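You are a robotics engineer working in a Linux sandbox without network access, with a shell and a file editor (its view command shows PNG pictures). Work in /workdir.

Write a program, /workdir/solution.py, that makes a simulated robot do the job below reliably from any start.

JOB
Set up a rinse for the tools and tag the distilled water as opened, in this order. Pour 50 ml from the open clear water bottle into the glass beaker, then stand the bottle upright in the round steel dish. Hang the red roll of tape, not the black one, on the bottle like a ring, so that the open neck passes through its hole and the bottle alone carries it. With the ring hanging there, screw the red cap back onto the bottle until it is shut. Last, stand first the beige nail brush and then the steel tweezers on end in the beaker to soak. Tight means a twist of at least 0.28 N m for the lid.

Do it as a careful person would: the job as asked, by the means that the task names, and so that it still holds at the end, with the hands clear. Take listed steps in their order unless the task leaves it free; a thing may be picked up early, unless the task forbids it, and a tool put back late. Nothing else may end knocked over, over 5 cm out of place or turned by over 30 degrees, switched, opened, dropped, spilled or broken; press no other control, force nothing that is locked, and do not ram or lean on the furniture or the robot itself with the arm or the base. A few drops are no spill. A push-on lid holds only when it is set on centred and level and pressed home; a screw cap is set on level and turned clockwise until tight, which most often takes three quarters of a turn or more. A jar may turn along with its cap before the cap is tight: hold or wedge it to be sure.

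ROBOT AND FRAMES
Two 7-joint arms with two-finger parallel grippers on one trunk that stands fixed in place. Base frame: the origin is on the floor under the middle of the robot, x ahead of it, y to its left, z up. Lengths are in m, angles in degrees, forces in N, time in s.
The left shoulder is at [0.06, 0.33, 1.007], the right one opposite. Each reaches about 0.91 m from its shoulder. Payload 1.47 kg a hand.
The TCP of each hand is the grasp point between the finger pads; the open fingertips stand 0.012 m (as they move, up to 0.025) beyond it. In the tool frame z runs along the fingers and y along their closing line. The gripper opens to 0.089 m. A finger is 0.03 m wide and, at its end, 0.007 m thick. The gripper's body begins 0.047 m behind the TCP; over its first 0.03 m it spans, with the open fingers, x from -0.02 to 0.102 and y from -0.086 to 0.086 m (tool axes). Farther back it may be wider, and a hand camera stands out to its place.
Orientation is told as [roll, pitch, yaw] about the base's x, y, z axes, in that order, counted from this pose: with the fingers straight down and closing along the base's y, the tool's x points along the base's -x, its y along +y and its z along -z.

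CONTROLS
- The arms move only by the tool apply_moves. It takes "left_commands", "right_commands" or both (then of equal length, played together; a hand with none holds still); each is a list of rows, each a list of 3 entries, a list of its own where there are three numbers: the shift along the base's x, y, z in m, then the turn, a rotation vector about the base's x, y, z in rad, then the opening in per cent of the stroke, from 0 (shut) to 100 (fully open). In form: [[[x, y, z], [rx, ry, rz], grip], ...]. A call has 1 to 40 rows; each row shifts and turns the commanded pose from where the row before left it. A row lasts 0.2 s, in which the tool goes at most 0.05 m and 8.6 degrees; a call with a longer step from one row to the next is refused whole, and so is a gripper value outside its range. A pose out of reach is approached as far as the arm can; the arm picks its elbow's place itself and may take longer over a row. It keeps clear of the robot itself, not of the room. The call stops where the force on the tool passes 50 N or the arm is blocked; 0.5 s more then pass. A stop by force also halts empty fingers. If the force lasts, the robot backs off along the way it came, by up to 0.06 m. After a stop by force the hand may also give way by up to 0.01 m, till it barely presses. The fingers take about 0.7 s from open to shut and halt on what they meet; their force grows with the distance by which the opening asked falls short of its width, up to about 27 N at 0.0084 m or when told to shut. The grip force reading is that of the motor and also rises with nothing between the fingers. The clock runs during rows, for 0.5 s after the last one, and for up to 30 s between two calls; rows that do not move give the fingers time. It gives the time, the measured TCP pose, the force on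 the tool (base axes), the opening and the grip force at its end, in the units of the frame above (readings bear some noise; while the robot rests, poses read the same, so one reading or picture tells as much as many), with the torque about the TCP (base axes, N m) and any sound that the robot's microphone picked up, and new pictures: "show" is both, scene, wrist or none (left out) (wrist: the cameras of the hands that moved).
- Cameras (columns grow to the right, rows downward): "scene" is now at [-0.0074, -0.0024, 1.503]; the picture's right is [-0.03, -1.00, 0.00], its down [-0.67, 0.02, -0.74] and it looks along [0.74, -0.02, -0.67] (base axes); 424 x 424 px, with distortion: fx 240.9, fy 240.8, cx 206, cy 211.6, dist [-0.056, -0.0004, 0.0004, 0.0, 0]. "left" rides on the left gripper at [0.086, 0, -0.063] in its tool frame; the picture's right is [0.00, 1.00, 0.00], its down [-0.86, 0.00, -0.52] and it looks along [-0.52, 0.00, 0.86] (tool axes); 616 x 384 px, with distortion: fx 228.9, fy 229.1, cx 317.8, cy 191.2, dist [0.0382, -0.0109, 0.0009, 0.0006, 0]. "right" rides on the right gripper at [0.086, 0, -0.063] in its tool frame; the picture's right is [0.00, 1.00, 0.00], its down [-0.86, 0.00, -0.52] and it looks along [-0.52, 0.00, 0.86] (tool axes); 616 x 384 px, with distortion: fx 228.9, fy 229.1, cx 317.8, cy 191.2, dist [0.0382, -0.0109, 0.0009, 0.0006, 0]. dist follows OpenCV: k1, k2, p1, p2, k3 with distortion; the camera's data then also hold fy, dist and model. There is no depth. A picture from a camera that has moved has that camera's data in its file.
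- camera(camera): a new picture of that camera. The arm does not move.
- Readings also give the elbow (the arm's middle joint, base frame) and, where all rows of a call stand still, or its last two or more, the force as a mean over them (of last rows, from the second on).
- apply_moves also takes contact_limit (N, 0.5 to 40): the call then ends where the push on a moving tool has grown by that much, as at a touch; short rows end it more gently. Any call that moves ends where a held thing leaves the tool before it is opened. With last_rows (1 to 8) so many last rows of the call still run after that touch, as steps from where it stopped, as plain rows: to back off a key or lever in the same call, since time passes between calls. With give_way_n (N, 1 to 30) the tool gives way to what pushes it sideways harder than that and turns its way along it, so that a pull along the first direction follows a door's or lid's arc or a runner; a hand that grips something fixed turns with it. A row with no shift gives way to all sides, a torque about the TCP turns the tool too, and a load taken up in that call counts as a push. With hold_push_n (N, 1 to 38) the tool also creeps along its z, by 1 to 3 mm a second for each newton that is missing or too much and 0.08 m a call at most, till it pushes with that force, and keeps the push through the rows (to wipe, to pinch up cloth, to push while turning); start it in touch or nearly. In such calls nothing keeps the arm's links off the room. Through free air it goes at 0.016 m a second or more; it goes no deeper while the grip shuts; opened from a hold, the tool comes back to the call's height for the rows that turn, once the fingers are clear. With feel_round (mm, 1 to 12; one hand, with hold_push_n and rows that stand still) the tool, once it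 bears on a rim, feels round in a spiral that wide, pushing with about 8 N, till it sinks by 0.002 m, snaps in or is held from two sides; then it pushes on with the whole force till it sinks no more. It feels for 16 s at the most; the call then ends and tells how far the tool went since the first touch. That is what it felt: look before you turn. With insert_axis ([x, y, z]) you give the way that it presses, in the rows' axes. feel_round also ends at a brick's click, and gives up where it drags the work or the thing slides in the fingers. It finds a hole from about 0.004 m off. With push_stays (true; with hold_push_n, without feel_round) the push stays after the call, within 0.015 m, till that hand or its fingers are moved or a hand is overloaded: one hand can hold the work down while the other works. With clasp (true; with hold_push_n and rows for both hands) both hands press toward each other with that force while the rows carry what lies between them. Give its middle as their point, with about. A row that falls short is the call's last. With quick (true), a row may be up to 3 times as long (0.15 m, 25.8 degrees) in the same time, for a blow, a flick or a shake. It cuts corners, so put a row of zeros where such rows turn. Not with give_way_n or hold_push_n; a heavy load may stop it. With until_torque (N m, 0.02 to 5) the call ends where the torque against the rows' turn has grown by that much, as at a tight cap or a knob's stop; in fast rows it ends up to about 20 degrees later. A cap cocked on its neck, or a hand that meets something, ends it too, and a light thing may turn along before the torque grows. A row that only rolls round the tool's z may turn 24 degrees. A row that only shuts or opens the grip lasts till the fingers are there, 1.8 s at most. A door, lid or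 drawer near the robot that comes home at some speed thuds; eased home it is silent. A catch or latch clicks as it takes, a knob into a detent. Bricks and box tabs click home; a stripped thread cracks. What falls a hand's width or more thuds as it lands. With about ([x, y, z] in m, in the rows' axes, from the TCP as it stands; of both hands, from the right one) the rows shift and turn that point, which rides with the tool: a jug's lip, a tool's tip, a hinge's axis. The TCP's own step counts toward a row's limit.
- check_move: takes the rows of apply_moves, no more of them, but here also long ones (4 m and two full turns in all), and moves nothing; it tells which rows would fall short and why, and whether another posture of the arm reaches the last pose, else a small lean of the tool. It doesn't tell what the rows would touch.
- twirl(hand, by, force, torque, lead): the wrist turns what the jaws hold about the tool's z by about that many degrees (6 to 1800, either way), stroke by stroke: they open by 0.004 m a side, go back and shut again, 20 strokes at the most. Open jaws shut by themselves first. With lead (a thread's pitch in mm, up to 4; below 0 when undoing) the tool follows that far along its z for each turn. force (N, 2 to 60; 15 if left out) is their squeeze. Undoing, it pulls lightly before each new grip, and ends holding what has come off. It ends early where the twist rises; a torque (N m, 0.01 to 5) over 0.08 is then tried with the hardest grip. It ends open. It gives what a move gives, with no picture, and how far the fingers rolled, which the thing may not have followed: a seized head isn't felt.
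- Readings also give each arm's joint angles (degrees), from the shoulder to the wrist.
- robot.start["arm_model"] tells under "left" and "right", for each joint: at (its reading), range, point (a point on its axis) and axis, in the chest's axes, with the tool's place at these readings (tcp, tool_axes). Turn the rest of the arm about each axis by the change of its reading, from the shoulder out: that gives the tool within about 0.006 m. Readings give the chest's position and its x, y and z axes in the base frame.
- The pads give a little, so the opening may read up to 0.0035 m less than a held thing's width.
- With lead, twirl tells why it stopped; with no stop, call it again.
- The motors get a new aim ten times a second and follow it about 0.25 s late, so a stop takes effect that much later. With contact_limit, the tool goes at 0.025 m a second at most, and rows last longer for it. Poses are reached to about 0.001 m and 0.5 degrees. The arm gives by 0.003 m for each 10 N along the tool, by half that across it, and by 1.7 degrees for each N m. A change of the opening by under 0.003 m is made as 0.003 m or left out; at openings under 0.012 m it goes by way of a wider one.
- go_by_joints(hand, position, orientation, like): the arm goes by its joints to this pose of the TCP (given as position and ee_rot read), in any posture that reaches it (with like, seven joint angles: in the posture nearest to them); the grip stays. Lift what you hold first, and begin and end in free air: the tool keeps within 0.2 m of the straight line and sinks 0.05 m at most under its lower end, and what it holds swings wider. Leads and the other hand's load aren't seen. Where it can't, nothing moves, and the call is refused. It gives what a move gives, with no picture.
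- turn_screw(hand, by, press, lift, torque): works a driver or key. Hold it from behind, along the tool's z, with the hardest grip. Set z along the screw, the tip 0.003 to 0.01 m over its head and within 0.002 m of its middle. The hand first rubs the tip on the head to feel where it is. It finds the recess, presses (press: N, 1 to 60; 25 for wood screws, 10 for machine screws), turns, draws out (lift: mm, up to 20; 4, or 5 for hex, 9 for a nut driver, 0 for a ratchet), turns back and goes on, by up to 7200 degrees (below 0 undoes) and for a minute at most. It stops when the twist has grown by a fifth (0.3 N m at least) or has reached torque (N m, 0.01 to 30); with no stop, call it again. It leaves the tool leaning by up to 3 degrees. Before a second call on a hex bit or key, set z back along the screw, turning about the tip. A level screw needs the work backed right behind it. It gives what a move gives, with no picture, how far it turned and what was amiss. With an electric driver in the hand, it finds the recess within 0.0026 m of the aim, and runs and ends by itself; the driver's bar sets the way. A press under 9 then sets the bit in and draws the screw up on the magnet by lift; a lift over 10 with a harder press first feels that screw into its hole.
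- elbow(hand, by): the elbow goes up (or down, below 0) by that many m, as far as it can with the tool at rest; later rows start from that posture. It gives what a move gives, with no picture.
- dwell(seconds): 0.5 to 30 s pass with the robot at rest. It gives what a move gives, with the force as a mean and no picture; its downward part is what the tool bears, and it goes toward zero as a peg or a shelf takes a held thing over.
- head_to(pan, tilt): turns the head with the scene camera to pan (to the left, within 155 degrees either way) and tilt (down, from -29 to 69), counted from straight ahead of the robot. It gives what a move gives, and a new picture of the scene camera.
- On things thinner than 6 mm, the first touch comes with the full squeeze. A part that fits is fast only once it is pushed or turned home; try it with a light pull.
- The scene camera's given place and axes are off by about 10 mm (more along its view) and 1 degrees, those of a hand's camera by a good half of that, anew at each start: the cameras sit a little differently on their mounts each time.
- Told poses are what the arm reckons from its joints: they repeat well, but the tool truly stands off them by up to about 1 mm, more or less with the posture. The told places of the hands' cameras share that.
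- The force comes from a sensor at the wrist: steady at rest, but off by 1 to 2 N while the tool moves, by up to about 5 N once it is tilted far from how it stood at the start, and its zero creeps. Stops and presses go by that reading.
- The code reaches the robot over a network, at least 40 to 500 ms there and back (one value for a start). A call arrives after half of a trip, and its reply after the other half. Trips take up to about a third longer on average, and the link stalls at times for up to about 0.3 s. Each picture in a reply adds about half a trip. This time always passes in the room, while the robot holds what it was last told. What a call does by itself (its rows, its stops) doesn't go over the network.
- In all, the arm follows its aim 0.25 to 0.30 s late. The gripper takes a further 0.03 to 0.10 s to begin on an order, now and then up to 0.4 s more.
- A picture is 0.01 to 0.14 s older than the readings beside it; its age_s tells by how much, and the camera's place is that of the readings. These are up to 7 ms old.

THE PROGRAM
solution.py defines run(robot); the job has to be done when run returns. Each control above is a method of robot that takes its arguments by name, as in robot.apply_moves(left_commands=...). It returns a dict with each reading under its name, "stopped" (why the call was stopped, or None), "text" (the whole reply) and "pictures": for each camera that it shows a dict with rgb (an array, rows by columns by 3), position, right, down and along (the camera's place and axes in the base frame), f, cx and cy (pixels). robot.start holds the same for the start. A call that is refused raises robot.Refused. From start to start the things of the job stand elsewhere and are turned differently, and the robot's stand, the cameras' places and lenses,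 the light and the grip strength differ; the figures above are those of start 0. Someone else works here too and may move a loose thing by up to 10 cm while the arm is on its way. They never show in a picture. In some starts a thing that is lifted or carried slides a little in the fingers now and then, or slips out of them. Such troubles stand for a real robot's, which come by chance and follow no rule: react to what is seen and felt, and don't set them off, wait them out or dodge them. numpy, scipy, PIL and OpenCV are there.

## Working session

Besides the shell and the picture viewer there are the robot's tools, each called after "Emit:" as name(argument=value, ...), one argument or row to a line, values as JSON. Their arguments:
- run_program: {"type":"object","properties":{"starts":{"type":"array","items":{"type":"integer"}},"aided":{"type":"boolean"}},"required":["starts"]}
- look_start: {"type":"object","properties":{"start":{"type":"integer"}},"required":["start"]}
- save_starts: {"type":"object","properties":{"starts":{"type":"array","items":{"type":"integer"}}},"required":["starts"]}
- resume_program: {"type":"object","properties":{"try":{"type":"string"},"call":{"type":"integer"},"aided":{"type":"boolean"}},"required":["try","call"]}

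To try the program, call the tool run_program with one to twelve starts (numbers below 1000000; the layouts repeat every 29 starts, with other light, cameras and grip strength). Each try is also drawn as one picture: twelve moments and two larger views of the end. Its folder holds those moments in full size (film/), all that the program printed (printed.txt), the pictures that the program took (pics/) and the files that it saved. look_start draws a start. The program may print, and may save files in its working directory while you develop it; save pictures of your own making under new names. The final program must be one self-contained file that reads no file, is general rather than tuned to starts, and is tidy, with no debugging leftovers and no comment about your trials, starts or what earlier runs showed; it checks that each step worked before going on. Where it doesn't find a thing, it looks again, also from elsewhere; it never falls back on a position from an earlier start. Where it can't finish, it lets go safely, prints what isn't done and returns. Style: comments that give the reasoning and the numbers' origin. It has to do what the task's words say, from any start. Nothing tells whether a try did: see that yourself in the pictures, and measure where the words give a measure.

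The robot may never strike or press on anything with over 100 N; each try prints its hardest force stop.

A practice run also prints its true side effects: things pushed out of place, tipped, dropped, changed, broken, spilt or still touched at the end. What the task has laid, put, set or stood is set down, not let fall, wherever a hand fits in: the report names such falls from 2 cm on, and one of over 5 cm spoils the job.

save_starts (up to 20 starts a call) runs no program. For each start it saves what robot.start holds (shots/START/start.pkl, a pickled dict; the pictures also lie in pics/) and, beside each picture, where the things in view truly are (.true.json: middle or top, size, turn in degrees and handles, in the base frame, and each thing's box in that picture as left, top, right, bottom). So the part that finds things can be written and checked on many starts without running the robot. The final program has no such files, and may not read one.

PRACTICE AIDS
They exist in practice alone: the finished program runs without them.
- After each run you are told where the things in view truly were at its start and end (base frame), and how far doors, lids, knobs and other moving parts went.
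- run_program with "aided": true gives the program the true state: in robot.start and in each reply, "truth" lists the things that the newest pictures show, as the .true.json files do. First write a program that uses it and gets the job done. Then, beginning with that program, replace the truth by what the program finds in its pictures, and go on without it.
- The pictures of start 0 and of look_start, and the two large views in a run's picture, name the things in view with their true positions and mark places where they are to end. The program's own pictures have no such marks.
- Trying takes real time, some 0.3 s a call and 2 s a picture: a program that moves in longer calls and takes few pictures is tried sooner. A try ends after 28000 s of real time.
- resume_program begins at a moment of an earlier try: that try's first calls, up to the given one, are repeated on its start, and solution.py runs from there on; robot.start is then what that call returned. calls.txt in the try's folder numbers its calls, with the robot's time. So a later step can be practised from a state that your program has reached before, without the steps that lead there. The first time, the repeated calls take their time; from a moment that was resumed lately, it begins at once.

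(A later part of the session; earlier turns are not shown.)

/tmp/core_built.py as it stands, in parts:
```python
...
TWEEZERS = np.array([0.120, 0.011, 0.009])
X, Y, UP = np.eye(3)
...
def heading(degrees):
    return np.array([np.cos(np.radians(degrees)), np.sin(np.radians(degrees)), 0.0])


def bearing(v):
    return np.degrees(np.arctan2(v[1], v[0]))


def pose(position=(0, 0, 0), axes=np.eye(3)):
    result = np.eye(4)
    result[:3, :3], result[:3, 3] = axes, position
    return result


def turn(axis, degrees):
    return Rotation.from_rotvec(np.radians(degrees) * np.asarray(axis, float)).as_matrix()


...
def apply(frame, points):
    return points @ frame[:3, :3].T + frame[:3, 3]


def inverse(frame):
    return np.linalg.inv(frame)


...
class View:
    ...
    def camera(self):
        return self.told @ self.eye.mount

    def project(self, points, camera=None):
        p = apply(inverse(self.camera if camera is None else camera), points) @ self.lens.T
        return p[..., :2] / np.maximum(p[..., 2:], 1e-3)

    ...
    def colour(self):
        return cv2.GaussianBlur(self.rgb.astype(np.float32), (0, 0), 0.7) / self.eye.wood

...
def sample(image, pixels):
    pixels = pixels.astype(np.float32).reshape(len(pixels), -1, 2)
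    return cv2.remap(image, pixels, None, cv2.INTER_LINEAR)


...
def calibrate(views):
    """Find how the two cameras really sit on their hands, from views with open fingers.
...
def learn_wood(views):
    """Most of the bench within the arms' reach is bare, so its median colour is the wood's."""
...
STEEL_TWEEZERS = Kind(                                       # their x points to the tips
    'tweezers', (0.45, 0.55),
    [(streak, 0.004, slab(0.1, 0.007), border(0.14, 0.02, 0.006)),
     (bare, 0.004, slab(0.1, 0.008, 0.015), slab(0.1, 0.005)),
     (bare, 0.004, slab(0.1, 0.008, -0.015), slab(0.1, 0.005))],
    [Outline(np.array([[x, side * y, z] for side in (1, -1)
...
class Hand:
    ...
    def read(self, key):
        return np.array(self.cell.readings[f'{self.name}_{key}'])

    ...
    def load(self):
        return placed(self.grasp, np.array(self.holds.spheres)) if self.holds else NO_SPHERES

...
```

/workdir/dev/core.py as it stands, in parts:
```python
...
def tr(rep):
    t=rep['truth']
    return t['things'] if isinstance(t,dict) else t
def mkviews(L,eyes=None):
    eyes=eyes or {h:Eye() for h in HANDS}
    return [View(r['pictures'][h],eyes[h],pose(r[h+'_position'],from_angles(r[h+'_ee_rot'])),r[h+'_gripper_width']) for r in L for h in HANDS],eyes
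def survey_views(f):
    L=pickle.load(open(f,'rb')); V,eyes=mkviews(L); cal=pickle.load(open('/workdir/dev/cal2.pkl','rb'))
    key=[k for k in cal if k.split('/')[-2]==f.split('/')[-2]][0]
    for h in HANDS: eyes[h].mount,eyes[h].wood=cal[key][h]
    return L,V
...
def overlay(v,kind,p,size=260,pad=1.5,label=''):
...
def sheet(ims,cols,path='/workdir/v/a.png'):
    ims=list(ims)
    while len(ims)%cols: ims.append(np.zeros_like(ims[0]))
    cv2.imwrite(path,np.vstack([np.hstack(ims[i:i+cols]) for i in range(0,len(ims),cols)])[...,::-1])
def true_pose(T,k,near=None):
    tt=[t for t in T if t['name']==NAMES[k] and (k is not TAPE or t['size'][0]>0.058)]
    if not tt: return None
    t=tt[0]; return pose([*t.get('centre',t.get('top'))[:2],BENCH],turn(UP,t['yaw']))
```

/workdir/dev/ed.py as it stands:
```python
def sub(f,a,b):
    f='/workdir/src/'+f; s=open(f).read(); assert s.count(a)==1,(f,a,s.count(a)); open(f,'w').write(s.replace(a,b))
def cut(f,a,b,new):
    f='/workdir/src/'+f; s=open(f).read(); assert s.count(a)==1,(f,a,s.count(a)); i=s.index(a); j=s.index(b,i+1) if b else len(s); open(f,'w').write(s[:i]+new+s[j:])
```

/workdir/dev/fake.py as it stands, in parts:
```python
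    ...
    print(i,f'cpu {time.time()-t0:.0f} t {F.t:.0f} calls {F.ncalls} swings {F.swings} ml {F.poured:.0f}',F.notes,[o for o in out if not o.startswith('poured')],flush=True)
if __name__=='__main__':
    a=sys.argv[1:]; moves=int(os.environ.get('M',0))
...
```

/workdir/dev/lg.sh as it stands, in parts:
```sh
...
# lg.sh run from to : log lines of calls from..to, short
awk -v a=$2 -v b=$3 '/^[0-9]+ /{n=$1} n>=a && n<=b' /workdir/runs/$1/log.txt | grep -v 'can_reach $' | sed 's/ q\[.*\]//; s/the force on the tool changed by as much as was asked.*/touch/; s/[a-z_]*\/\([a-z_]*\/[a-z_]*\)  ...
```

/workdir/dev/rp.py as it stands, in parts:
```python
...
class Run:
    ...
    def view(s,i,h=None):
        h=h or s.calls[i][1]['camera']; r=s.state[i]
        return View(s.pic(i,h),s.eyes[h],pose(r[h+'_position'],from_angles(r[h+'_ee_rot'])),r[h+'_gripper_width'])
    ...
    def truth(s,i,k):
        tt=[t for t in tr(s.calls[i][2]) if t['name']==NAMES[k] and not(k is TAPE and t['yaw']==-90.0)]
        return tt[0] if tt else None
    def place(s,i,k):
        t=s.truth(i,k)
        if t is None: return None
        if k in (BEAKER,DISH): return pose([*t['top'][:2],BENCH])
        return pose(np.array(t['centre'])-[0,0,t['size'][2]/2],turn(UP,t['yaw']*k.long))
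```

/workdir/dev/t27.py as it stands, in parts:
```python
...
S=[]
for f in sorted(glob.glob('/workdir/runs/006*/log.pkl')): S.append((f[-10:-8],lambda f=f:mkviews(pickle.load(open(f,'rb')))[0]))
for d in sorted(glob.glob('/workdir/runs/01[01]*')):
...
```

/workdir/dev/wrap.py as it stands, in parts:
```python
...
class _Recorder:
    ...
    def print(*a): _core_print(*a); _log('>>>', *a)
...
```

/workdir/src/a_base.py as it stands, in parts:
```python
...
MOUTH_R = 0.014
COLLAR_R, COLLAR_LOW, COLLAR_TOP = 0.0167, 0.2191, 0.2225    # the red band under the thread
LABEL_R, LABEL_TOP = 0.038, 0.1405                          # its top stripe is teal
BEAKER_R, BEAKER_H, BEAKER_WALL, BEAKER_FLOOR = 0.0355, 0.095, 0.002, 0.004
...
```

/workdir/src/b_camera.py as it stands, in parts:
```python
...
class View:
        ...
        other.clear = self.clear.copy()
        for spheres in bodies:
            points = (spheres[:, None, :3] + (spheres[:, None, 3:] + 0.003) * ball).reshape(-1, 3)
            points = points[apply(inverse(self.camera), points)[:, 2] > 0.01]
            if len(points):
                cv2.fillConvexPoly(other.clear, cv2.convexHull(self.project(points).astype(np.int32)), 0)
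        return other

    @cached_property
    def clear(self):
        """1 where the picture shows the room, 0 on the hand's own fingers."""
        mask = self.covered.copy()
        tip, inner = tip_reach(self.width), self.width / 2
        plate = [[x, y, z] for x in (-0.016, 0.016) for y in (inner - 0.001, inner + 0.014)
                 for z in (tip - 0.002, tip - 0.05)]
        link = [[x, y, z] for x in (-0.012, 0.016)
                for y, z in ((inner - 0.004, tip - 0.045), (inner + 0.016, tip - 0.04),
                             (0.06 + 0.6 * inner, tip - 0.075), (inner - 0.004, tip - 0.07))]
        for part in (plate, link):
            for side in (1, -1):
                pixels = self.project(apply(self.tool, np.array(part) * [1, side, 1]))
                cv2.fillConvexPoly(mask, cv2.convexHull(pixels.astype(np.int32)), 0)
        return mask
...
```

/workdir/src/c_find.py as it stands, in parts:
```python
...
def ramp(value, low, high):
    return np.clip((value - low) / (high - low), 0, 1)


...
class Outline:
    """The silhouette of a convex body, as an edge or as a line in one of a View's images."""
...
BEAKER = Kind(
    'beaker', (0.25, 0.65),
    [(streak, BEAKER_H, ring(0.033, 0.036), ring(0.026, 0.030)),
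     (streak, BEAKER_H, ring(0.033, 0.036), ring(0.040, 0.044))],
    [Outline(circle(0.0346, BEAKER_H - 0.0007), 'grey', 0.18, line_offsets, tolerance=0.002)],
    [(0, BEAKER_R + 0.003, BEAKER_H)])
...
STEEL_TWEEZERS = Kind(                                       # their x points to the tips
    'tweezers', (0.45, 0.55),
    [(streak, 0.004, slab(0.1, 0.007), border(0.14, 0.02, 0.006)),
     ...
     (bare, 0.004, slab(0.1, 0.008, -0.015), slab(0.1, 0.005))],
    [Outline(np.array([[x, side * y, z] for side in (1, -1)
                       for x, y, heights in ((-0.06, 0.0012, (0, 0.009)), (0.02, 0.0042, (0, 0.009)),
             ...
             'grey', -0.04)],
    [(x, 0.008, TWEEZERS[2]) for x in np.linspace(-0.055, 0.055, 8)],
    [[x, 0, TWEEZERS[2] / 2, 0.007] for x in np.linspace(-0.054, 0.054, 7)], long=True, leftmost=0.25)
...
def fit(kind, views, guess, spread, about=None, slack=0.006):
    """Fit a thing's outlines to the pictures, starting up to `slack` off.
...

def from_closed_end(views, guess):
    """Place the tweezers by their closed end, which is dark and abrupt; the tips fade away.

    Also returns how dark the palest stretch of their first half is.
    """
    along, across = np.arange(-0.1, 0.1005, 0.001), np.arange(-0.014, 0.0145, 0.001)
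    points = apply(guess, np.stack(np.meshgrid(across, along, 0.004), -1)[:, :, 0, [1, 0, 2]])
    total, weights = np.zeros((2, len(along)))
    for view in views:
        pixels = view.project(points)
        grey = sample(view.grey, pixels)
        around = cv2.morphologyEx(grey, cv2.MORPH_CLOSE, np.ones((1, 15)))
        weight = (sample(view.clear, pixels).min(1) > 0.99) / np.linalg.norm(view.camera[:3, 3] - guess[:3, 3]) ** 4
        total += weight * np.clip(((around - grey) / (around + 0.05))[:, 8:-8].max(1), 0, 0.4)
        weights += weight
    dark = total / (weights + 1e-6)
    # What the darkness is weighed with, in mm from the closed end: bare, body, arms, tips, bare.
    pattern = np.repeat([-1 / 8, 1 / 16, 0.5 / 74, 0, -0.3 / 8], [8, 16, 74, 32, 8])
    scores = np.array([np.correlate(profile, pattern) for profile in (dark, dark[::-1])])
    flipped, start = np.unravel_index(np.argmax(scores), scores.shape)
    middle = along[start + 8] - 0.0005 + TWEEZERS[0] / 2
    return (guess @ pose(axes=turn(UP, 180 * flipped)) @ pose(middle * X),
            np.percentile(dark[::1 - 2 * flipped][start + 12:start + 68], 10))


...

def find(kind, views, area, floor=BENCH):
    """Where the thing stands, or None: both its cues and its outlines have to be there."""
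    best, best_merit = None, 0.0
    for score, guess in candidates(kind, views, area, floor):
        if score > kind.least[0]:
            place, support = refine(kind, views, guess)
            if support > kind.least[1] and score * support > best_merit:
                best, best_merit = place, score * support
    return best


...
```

View /workdir/v/a.png

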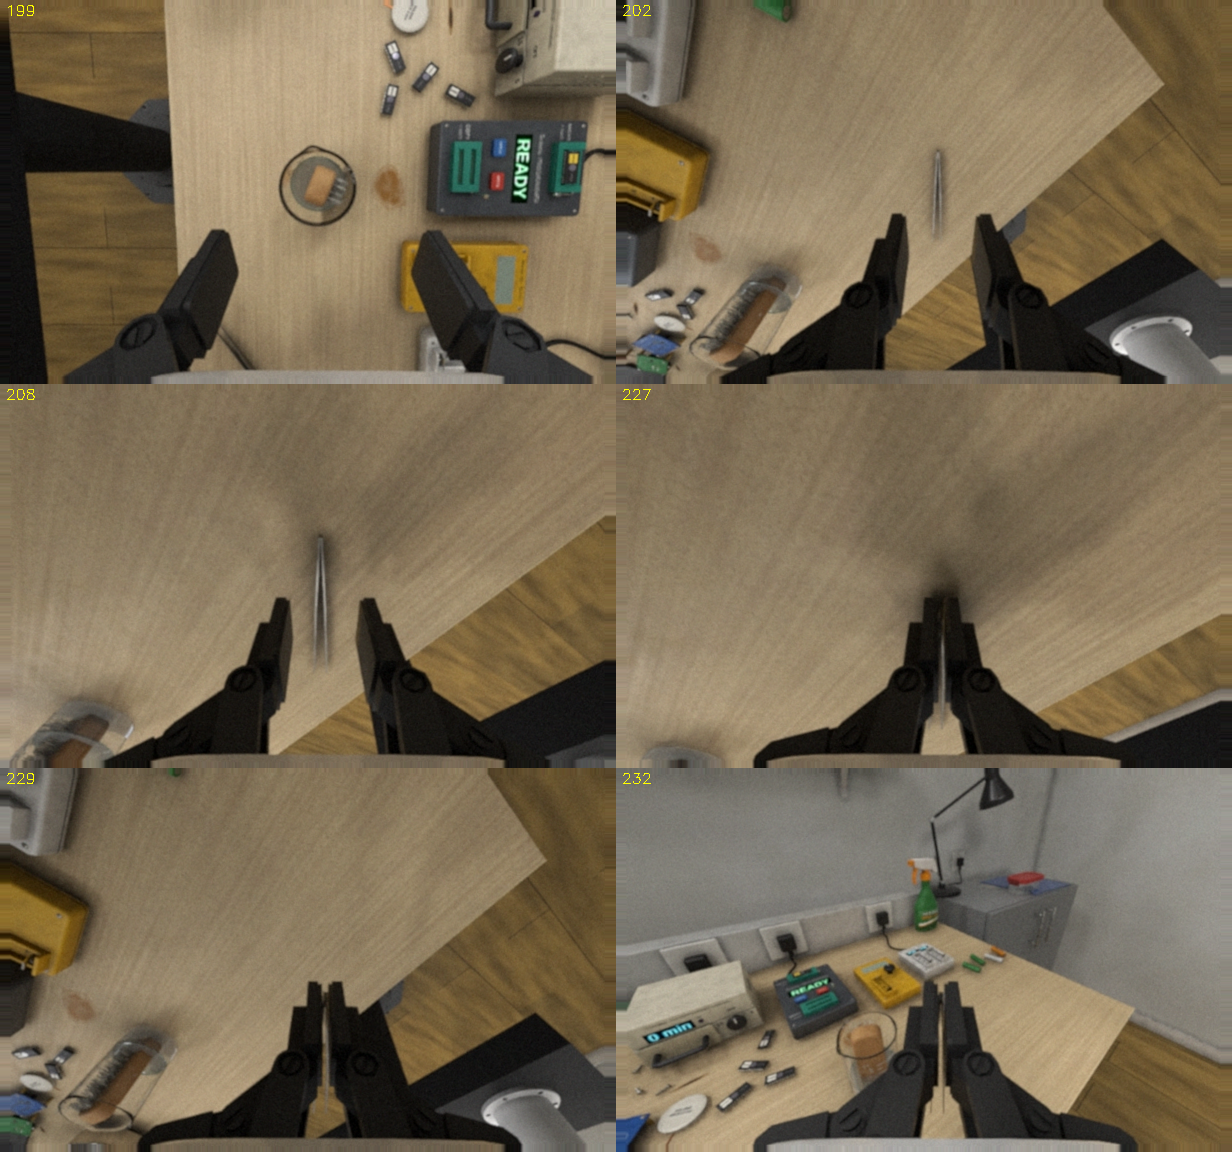

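```bash
cd /workdir/dev; export OMP_NUM_THREADS=1 OPENBLAS_NUM_THREADS=1; cat > t28.py <<'E'
# tweezers rectified at their true place: all views
from rp import *
def strip(v,P,z=.004,s=.0005):
    a,b=np.arange(-.085,.085,s),np.arange(-.018,.018,s); pts=apply(P,np.stack(np.meshgrid(a,b,z),-1)[:,:,0]); px=v.project(pts).astype(np.float32)
    im=np.clip(cv2.remap(v.colour,px,None,cv2.INTER_CUBIC)*170,0,255).astype(np.uint8); return im,sample(v.clear,px).mean()
if __name__=='__main__':
  ims=[]
  for d in ['011_start205']:
    r=Run(d)
    for i in (202,206,208,212,215,219,222,224):
        v=r.view(i); P=r.place(i,STEEL_TWEEZERS); im,_=strip(v,P); cv2.putText(im,str(i),(2,10),0,.35,(255,255,0)); ims.append(im)
  for f in sorted(glob.glob('/workdir/runs/006*/log.pkl')):
    L,V=survey_views(f); P=true_pose(tr(L[2])+tr(L[3])+tr(L[4])+tr(L[1]),STEEL_TWEEZERS)
    S=sorted([(np.linalg.norm(v.camera[:3,3]-P[:3,3]),n) for n,v in enumerate(V) if strip(v,P)[1]>.99])[:2]
    for dd,n in S: im,_=strip(V[n],P); cv2.putText(im,f'{f[-10:-8]} {dd:.2f}',(2,10),0,.35,(255,255,0)); ims.append(im)
  sheet(ims,4)
E
python3 t28.py; python3 - <<'E'
from rp import *
r=Run('011_start205'); print(r.truth(208,STEEL_TWEEZERS))
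E
```

```text
{'name': 'tweezers', 'centre': [0.536, -0.34, 0.754], 'size': [0.12, 0.011, 0.009], 'yaw': 126.0, 'tilt': 0, 'foot_top_z': [0.75, 0.759]}
```

View /workdir/v/a.png

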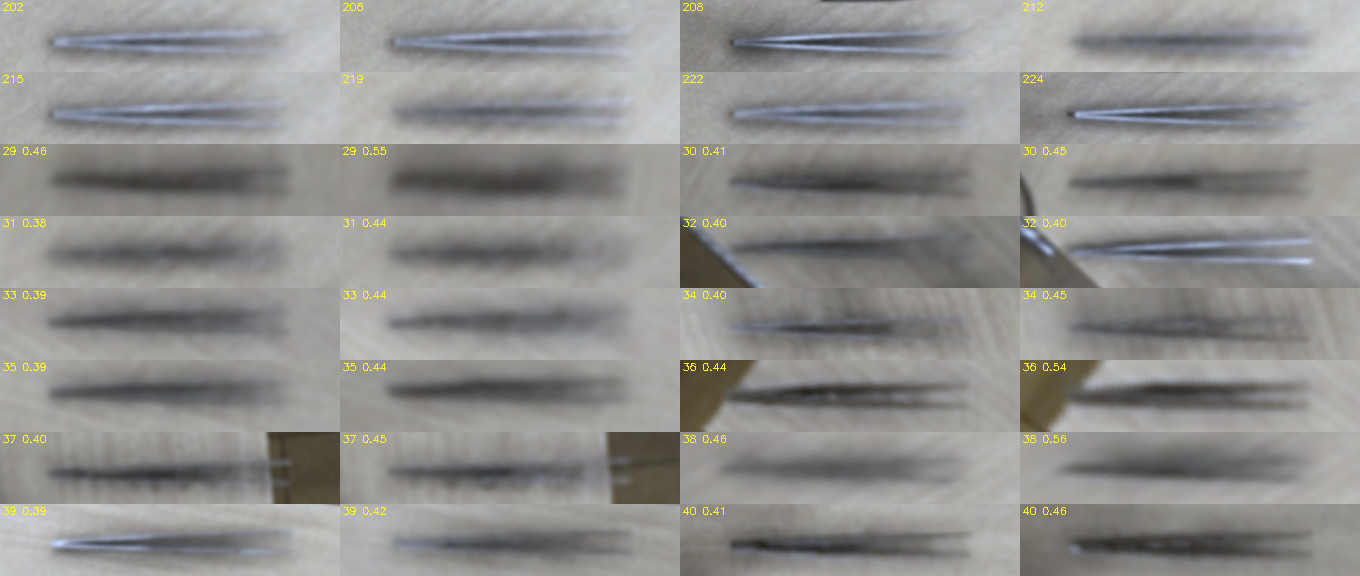

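```bash
cd /workdir/dev; export OMP_NUM_THREADS=1 OPENBLAS_NUM_THREADS=1; cat dev/t12.py 2>/dev/null || cat t12.py; cat cal.py | head -5; python3 - <<'E'
import cv2,numpy as np
im=cv2.imread('/workdir/v/a.png').astype(float); f=np.clip(2*im[...,2]-im[...,0],0,255); cv2.imwrite('/workdir/v/a.png',f.astype(np.uint8))
E
```

```text
from rp import *
sets=[]
for f in sorted(glob.glob('/workdir/runs/006_*/log.pkl')):
    L,V=survey_views(f); sets.append((f.split('/')[-2],V[2:],[t for r in L for t in tr(r)]))
for d in sorted(glob.glob('/workdir/runs/01[0-9]_*')):
    r=Run(d)
    if 'truth' in r.calls[1][2]: sets.append((d.split('/')[-1],[r.view(i,h) for i in range(1,5) for h in HANDS],[t for i in range(1,5) for t in tr(r.calls[i][2])]))
K=[k for k in KINDS if len(sys.argv)<2 or k.name in sys.argv[1:]]
R={k:[] for k in K}
for n,V,T in sets:
    area=bench_area(V)
    for k in K:
        P=[np.array(t.get('centre',t.get('top'))[:2]) for t in T if t['name'] in (NAMES[k],'lab '+NAMES[k])] or [np.zeros(2)]
        tru,fal=(0,0,99),(0,0)
        for sc,g in candidates(k,V,np.minimum(area,[9,0.25]) if k.long else area):
            p,s=refine(k,V,g); e=min(np.linalg.norm(p[:2,3]-q) for q in P)
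            if e<0.012: tru=max(tru,(sc,s,e*1000))
            elif sc*s>fal[0]*fal[1]: fal=(sc,s)
        R[k].append(tru+fal)
for k in K: print(k.name,k.least); print(np.array(R[k]).T)
from xlib import *
from scipy.optimize import least_squares
from scipy.sparse.csgraph import connected_components
from scipy.sparse import coo_matrix
import sys,glob
```

View /workdir/v/a.png

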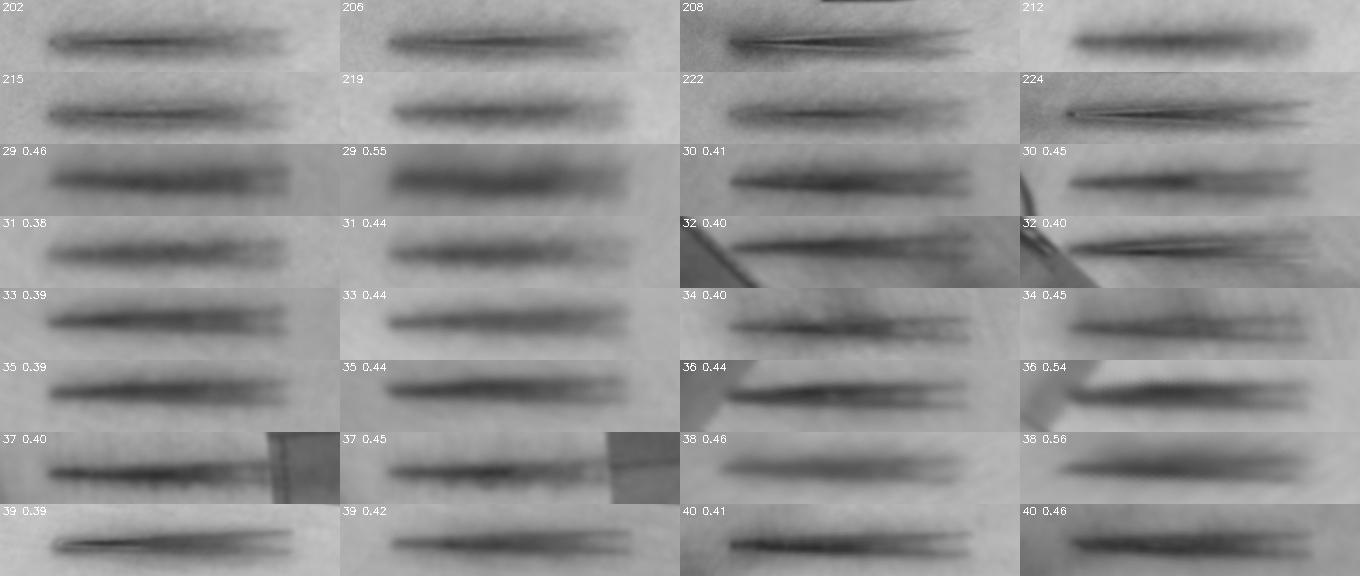

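```bash
cd /workdir/dev; export OMP_NUM_THREADS=1 OPENBLAS_NUM_THREADS=1; python3 - <<'E'
from ed import *
sub('a_base.py',"0.0167, 0.2191, 0.2225","0.017, 0.2185, 0.222")
sub('a_base.py',"0.038, 0.1405 ","0.0377, 0.14  ")
from rp import *
old=pickle.load(open('cal2.pkl','rb')); new={}
for k in old:
    f='/workdir/runs/'+k.split('/')[-2]+'/log.pkl'
    V,eyes=mkviews(pickle.load(open(f,'rb'))); calibrate(V); learn_wood(V); new[k]={h:(e.mount,e.wood) for h,e in eyes.items()}
pickle.dump(new,open('cal2.pkl','wb'))
S=[]
def strip(v,P):
    a,b=np.arange(-.08,.0805,.001),np.arange(-.022,.0225,.001); px=v.project(apply(P,np.stack(np.meshgrid(a,b,.004),-1)[:,:,0]))
    s=cv2.GaussianBlur(sample(2*v.colour[...,0]-v.colour[...,2],px),(0,0),1); ar=cv2.morphologyEx(s,cv2.MORPH_CLOSE,np.ones((25,1)))
    return (ar-s)/(ar+.05),sample(v.clear,px).mean()
r=Run('011_start205')
for i in (202,208,212,219,224): S.append(strip(r.view(i),r.place(i,STEEL_TWEEZERS))[0])
for f in sorted(glob.glob('/workdir/runs/006*/log.pkl')):
    L,V=survey_views(f); P=true_pose(tr(L[2])+tr(L[3])+tr(L[4])+tr(L[1]),STEEL_TWEEZERS)
    for dd,n in sorted([(np.linalg.norm(v.camera[:3,3]-P[:3,3]),n) for n,v in enumerate(V) if strip(v,P)[1]>.99])[:2]: S.append(strip(V[n],P)[0])
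M=np.median(S,0); M=(M+M[::-1])/2
print(np.arange(-68,70,4)); print((M[22:34,12:150:4]*100).round().astype(int))
E
```

```text
[-68 -64 -60 -56 -52 -48 -44 -40 -36 -32 -28 -24 -20 -16 -12  -8  -4   0   4   8  12  16  20  24  28  32  36  40  44  48  52  56  60  64  68]
[[ 1  4 15 26 30 34 37 38 39 41 43 43 44 44 45 45 44 44 43 42 41 39 37 35 33 31 27 23 20 18 15 10  5  1  1]
 [ 1  4 14 25 30 33 36 37 38 40 43 43 43 43 45 45 45 44 42 42 40 39 38 35 33 30 26 23 20 18 14 10  5  1  1]
 [ 1  3 13 23 27 30 33 35 35 38 40 41 42 42 43 42 42 41 41 40 39 38 37 34 33 30 26 23 20 18 14 10  5  2  1]
 [ 1  3 11 19 23 26 29 31 32 34 36 37 37 39 39 38 39 37 37 37 36 35 33 33 31 29 25 22 20 17 14 11  5  1  1]
 [ 1  2  8 15 18 22 24 26 27 29 31 32 32 32 34 34 34 34 34 33 32 32 30 29 28 26 24 21 19 17 14 11  5  1  1]
 [ 0  2  6 11 15 17 19 21 22 24 25 27 28 28 28 29 28 28 29 29 28 28 26 26 25 23 21 19 17 16 13 11  5  1  1]
 [ 0  2  5  8 11 13 15 16 17 17 20 22 22 24 24 24 22 23 23 23 24 23 21 21 20 19 18 16 14 14 12  9  4  1  1]
 [ 0  1  4  6  8 10 11 12 13 13 15 17 17 18 18 18 17 17 18 17 17 17 17 16 15 15 13 12 11 11 10  8  4  1  1]
 [ 0  1  3  4  5  7  8  9  9  9 10 11 13 13 12 13 12 12 13 13 12 12 12 12 11 11 10 10  8  8  8  5  3  1  1]
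 [ 0  1  2  3  4  4  5  6  6  6  7  8  7  9  8  9  8  9  9  8  8  8  8  9  8  7  6  7  6  6  5  4  2  1  0]
 [ 0  0  1  2  2  2  3  4  4  3  4  4  4  5  5  5  5  5  5  5  5  5  5  5  5  5  4  4  3  3  3  2  1  0  0]
 [ 0  0  1  1  1  1  1  2  2  1  2  2  2  2  2  2  2  2  2  2  2  3  3  2  3  2  2  2  2  2  1  1  1  1  1]]
```

```bash
cd /workdir/dev; export OMP_NUM_THREADS=1 OPENBLAS_NUM_THREADS=1; python3 - <<'E'
from ed import *
cut('c_find.py',"def from_closed_end(","def find(kind",'''def match_tweezers(views, guess):
    """Place the tweezers by their shade, as their thin shiny arms have no outline to rely on.

    They show as a dark spindle that begins abruptly at the closed end, and widens and fades
    toward the tips. Returns the pose and how well the pictures correlate with that.
    """
    u, v = np.meshgrid(np.arange(-100, 101), np.arange(-40, 41))         # mm along and across
    points = apply(guess, np.stack([u, v, np.full(u.shape, 4)], -1) / 1000)
    total, weights = np.zeros((2, *u.shape), np.float32)
    for view in views:
        pixels = view.project(points)
        shade = cv2.GaussianBlur(sample(view.shade, pixels), (0, 0), 1)
        around = cv2.morphologyEx(shade, cv2.MORPH_CLOSE, np.ones((25, 1)))
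        weight = (cv2.erode(sample(view.clear, pixels), np.ones((5, 5)))
                  / np.linalg.norm(view.camera[:3, 3] - guess[:3, 3]) ** 4)
        total += weight * np.clip((around - shade) / (abs(around) + 0.05), 0, 0.7)
        weights += weight
    u, v, found = u[20:-20, 25:-25], v[20:-20, 25:-25], []
    for angle in (flip + a for flip in (0, 180) for a in range(-10, 11)):
        c, s, _ = heading(angle)
        along, across = c * u + s * v, c * v - s * u
        spindle = (np.interp(along, [-65, -56, -28, 0, 28, 56, 64], [0, 0.26, 0.43, 0.44, 0.33, 0.11, 0])
                   * np.exp(-0.5 * (across / (5.1 + along / 43)) ** 2)).astype(np.float32)
        likeness = cv2.matchTemplate(total / (weights + 1e-6), spindle, cv2.TM_CCOEFF_NORMED)
        _, best, _, (column, row) = cv2.minMaxLoc(likeness)
        found.append((best, angle, (column - 25) / 1000, (row - 20) / 1000))
    best, angle, x, y = max(found)
    return guess @ pose([x, y, 0], turn(UP, angle)), best


def refine(kind, views, guess):
    """Fit a thing that rests on a level surface, at the height of the guess."""
    if kind is STEEL_TWEEZERS:
        return match_tweezers(views, guess)
    return fit(kind, views, guess, np.array([0.01, 0.01, 0, 0, 0, 0.1 * kind.long]))


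''')
cut('c_find.py',"    [Outline(np.array([[x, side * y, z]","    [(x, 0.008, TWEEZERS[2])","    [],\n")
sub('b_camera.py','''    @cached_property
    def thin_dark(self):''','''    @cached_property
    def shade(self):
        """Lower than the wood's both where steel is dark and where it glints, white as it is."""
        return self.colour[..., 0] + self.warm_level

    @cached_property
    def thin_dark(self):''')
E
sed -i 's/candidates(k,V,np.minimum(area,\[9,0.25\]) if k.long else area)/candidates(k,V,area)/' t12.py
python3 t12.py; python3 - <<'E'
from rp import *
r=Run('011_start205'); k=STEEL_TWEEZERS
for i in (199,202,206,208,212,215,219,222,224):
    v=r.view(i); P=r.place(i,k)
    if P is None: continue
    p,s=refine(k,[v],P@pose([.01,.005,0],turn(UP,184))); d=inverse(P)@p; print(i,round(s,2),d[:2,3]*1000,round(bearing(d[:3,0]),1))
E
```

```text
bottle (0.17, 0.5)
[[0.51 0.28 0.4  0.24 0.29 0.37 0.37 0.48 0.51 0.43 0.43 0.49 0.48 0.35 0.34 0.48 0.44 0.29 0.3  0.33]
 [0.84 0.63 0.76 0.62 0.74 0.74 0.74 0.83 0.8  0.8  0.76 0.75 0.85 0.62 0.7  0.74 0.74 0.72 0.73 0.76]
 [0.74 0.85 1.15 1.71 1.2  1.82 0.82 0.82 0.33 2.36 1.74 0.58 0.96 0.62 1.94 0.62 0.78 1.58 1.04 0.68]
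 [0.14 0.16 0.17 0.11 0.16 0.11 0.13 0.15 0.14 0.07 0.14 0.17 0.13 0.15 0.1  0.17 0.17 0.12 0.16 0.08]
 [0.16 0.18 0.13 0.09 0.1  0.13 0.13 0.14 0.07 0.12 0.13 0.13 0.14 0.12 0.11 0.14 0.14 0.08 0.09 0.11]]
beaker (0.25, 0.65)
[[0.51 0.56 0.46 0.48 0.5  0.63 0.48 0.67 0.63 0.54 0.52 0.57 0.57 0.72 0.57 0.49 0.5  0.59 0.52 0.55]
 [0.86 0.83 0.83 0.86 0.77 0.87 0.81 0.88 0.95 0.86 0.84 0.79 0.82 0.95 0.75 0.82 0.83 0.87 0.85 0.85]
 [1.21 0.59 1.43 0.7  2.49 2.1  0.81 0.67 1.36 2.04 1.3  0.76 0.93 0.5  1.19 1.68 1.57 0.99 2.2  1.02]
 [0.18 0.2  0.19 0.2  0.21 0.19 0.16 0.16 0.21 0.18 0.16 0.19 0.21 0.16 0.18 0.2  0.18 0.18 0.22 0.18]
 [0.61 0.57 0.54 0.54 0.44 0.55 0.57 0.56 0.51 0.52 0.42 0.64 0.67 0.46 0.5  0.57 0.54 0.44 0.48 0.41]]
dish (0.3, 0.55)
[[0.86 0.88 0.92 0.87 0.96 0.86 0.94 0.88 0.91 0.96 0.9  0.83 0.88 0.97 0.97 0.88 0.92 0.89 0.92 0.85]
 [0.87 0.9  0.93 0.89 0.93 0.89 0.94 0.92 0.94 0.94 0.9  0.86 0.88 0.94 0.92 0.87 0.94 0.94 0.94 0.89]
 [0.73 1.63 0.39 1.25 0.77 1.02 0.96 1.33 0.8  0.72 0.33 0.33 0.9  0.54 0.62 0.6  0.63 1.19 0.51 1.45]
 [0.6  0.62 0.57 0.63 0.61 0.64 0.63 0.65 0.59 0.5  0.58 0.61 0.61 0.63 0.44 0.63 0.55 0.65 0.61 0.61]
 [0.22 0.23 0.22 0.22 0.22 0.23 0.25 0.21 0.24 0.11 0.2  0.26 0.25 0.21 0.15 0.23 0.2  0.2  0.21 0.2 ]]
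red tape (0.2, 0.55)
[[0.65 0.49 0.29 0.65 0.49 0.57 0.6  0.55 0.83 0.48 0.87 0.71 0.72 0.72 0.44 0.7  0.41 0.76 0.44 0.5 ]
 [0.97 0.95 0.98 0.97 0.98 0.96 0.91 0.99 1.   0.97 0.96 0.98 0.99 0.98 0.98 0.97 0.99 0.98 0.99 0.95]
 [0.39 0.28 1.33 1.06 0.41 1.56 1.18 0.23 1.6  2.06 1.65 1.62 1.84 1.3  2.96 1.33 0.82 1.33 1.32 1.3 ]
 [0.21 0.21 0.22 0.21 0.22 0.19 0.19 0.21 0.2  0.14 0.19 0.2  0.2  0.21 0.16 0.21 0.2  0.21 0.22 0.22]
 [0.15 0.14 0.13 0.15 0.15 0.12 0.14 0.13 0.14 0.07 0.12 0.13 0.12 0.16 0.08 0.14 0.14 0.15 0.14 0.13]]
cap (0.35, 0.55)
[[0.76 0.64 0.74 0.64 0.75 0.71 0.68 0.77 0.75 0.61 0.79 0.75 0.75 0.71 0.62 0.73 0.78 0.64 0.76 0.66]
 [0.85 0.86 0.97 0.79 0.96 0.82 0.82 0.91 0.97 0.82 0.88 0.93 0.91 0.79 0.9  0.97 0.98 0.81 0.93 0.84]
 [0.27 1.39 0.54 1.   0.73 1.16 1.72 0.5  1.24 1.04 0.8  0.97 1.8  1.38 1.96 1.34 0.74 1.11 0.92 0.56]
 [0.3  0.36 0.33 0.35 0.45 0.4  0.31 0.52 0.31 0.37 0.42 0.33 0.3  0.38 0.44 0.36 0.29 0.37 0.49 0.35]
 [0.28 0.28 0.26 0.25 0.24 0.24 0.33 0.23 0.26 0.23 0.2  0.23 0.37 0.27 0.23 0.26 0.28 0.25 0.19 0.26]]
nail brush (0.22, 0.65)
[[0.66 0.65 0.33 0.65 0.65 0.72 0.73 0.67 0.62 0.62 0.66 0.75 0.61 0.68 0.75 0.63 0.41 0.69 0.7  0.68]
 [0.99 0.98 0.99 0.98 1.   0.99 1.   1.   1.   0.98 0.99 1.   1.   1.   1.   0.98 0.98 0.99 0.96 0.98]
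 [1.01 0.25 1.   0.98 0.66 1.75 1.2  0.5  0.62 1.18 0.32 0.42 1.09 0.92 1.25 0.93 1.16 0.87 0.21 1.07]
 [0.28 0.29 0.15 0.36 0.31 0.34 0.33 0.33 0.25 0.23 0.3  0.37 0.27 0.35 0.38 0.26 0.17 0.37 0.34 0.33]
 [0.45 0.37 0.45 0.52 0.46 0.49 0.52 0.42 0.46 0.41 0.41 0.47 0.42 0.53 0.51 0.47 0.44 0.5  0.37 0.45]]
tweezers (0.45, 0.55)
[[0.93 0.75 0.76 0.68 0.88 0.6  0.83 0.92 0.9  0.85 0.69 0.84 0.69 0.55 0.77 0.93 0.71 0.71 0.89 0.59]
 [0.98 0.99 0.99 0.95 0.99 0.97 0.99 0.99 0.98 0.99 0.99 0.99 0.98 0.97 0.98 0.98 0.99 0.97 0.99 0.98]
 [1.41 1.11 0.59 1.11 0.57 3.78 1.21 1.4  2.16 0.66 1.95 2.24 2.24 2.04 1.82 1.   2.31 2.37 1.04 3.16]
 [0.56 0.57 0.44 0.49 0.56 0.56 0.57 0.6  0.51 0.51 0.42 0.51 0.48 0.57 0.59 0.55 0.45 0.47 0.51 0.55]
 [0.89 0.71 0.84 0.88 0.88 0.73 0.71 0.92 0.87 0.86 0.86 0.69 0.79 0.72 0.71 0.89 0.87 0.87 0.86 0.73]]
199 0.82 [14.41 -0.71] -1.0
202 0.98 [-3.9   3.03] -1.0
206 0.98 [-2.9  3.1] -1.0
208 0.96 [-2.9  3.1] -1.0
212 0.99 [0.16 2.31] -1.0
215 0.98 [-2.9  3.1] -1.0
219 0.99 [-1.83  2.17] -0.0
222 0.98 [-2.9  3.1] -0.0
224 0.97 [-3.9   3.03] -0.0
```

```bash
cd /workdir/dev; export OMP_NUM_THREADS=1 OPENBLAS_NUM_THREADS=1; python3 - <<'E'
from ed import *
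sub('c_find.py',"toward the tips. Returns the pose and how well the pictures correlate with that.","toward the tips. Returns the pose and a support: the tweezers correlate with that spindle by\n    0.95 or more, other thin dark things by 0.92 at the most.")
sub('c_find.py',"turn(UP, angle)), best\n","turn(UP, angle)), ramp(best, 0.8, 1)\n")
sub('c_find.py',"'tweezers', (0.45, 0.55)","'tweezers', (0.4, 0.68)")
from rp import *
ims=[]
for d,I in (('011_start205',(190,199,232)),('011_start207',(185,193,201,209)),('011_start206',None),('011_start208',None)):
    r=Run(d)
    if I is None: I=[int(l.split()[0]) for l,n in zip(open(r.d+'/log.txt').read().split('\n'),[0]*9999) if 'soak/look' in l][0:9:3]
    P=[r.place(i,BEAKER) for i in range(len(r.calls)) if isinstance(r.calls[i][2],dict) and r.calls[i][2].get('pictures') and r.truth(i,BEAKER)][-1]
    for i in I:
        v=r.view(i); p,s=refine(BEAKER,[v],P); ims.append(overlay(v,BEAKER,p,300,1.7,f'{d[-3:]}/{i} {s:.2f} {(p-P)[:2,3]*1000}'))
sheet(ims,5)
E
```

```text
(no output)
```

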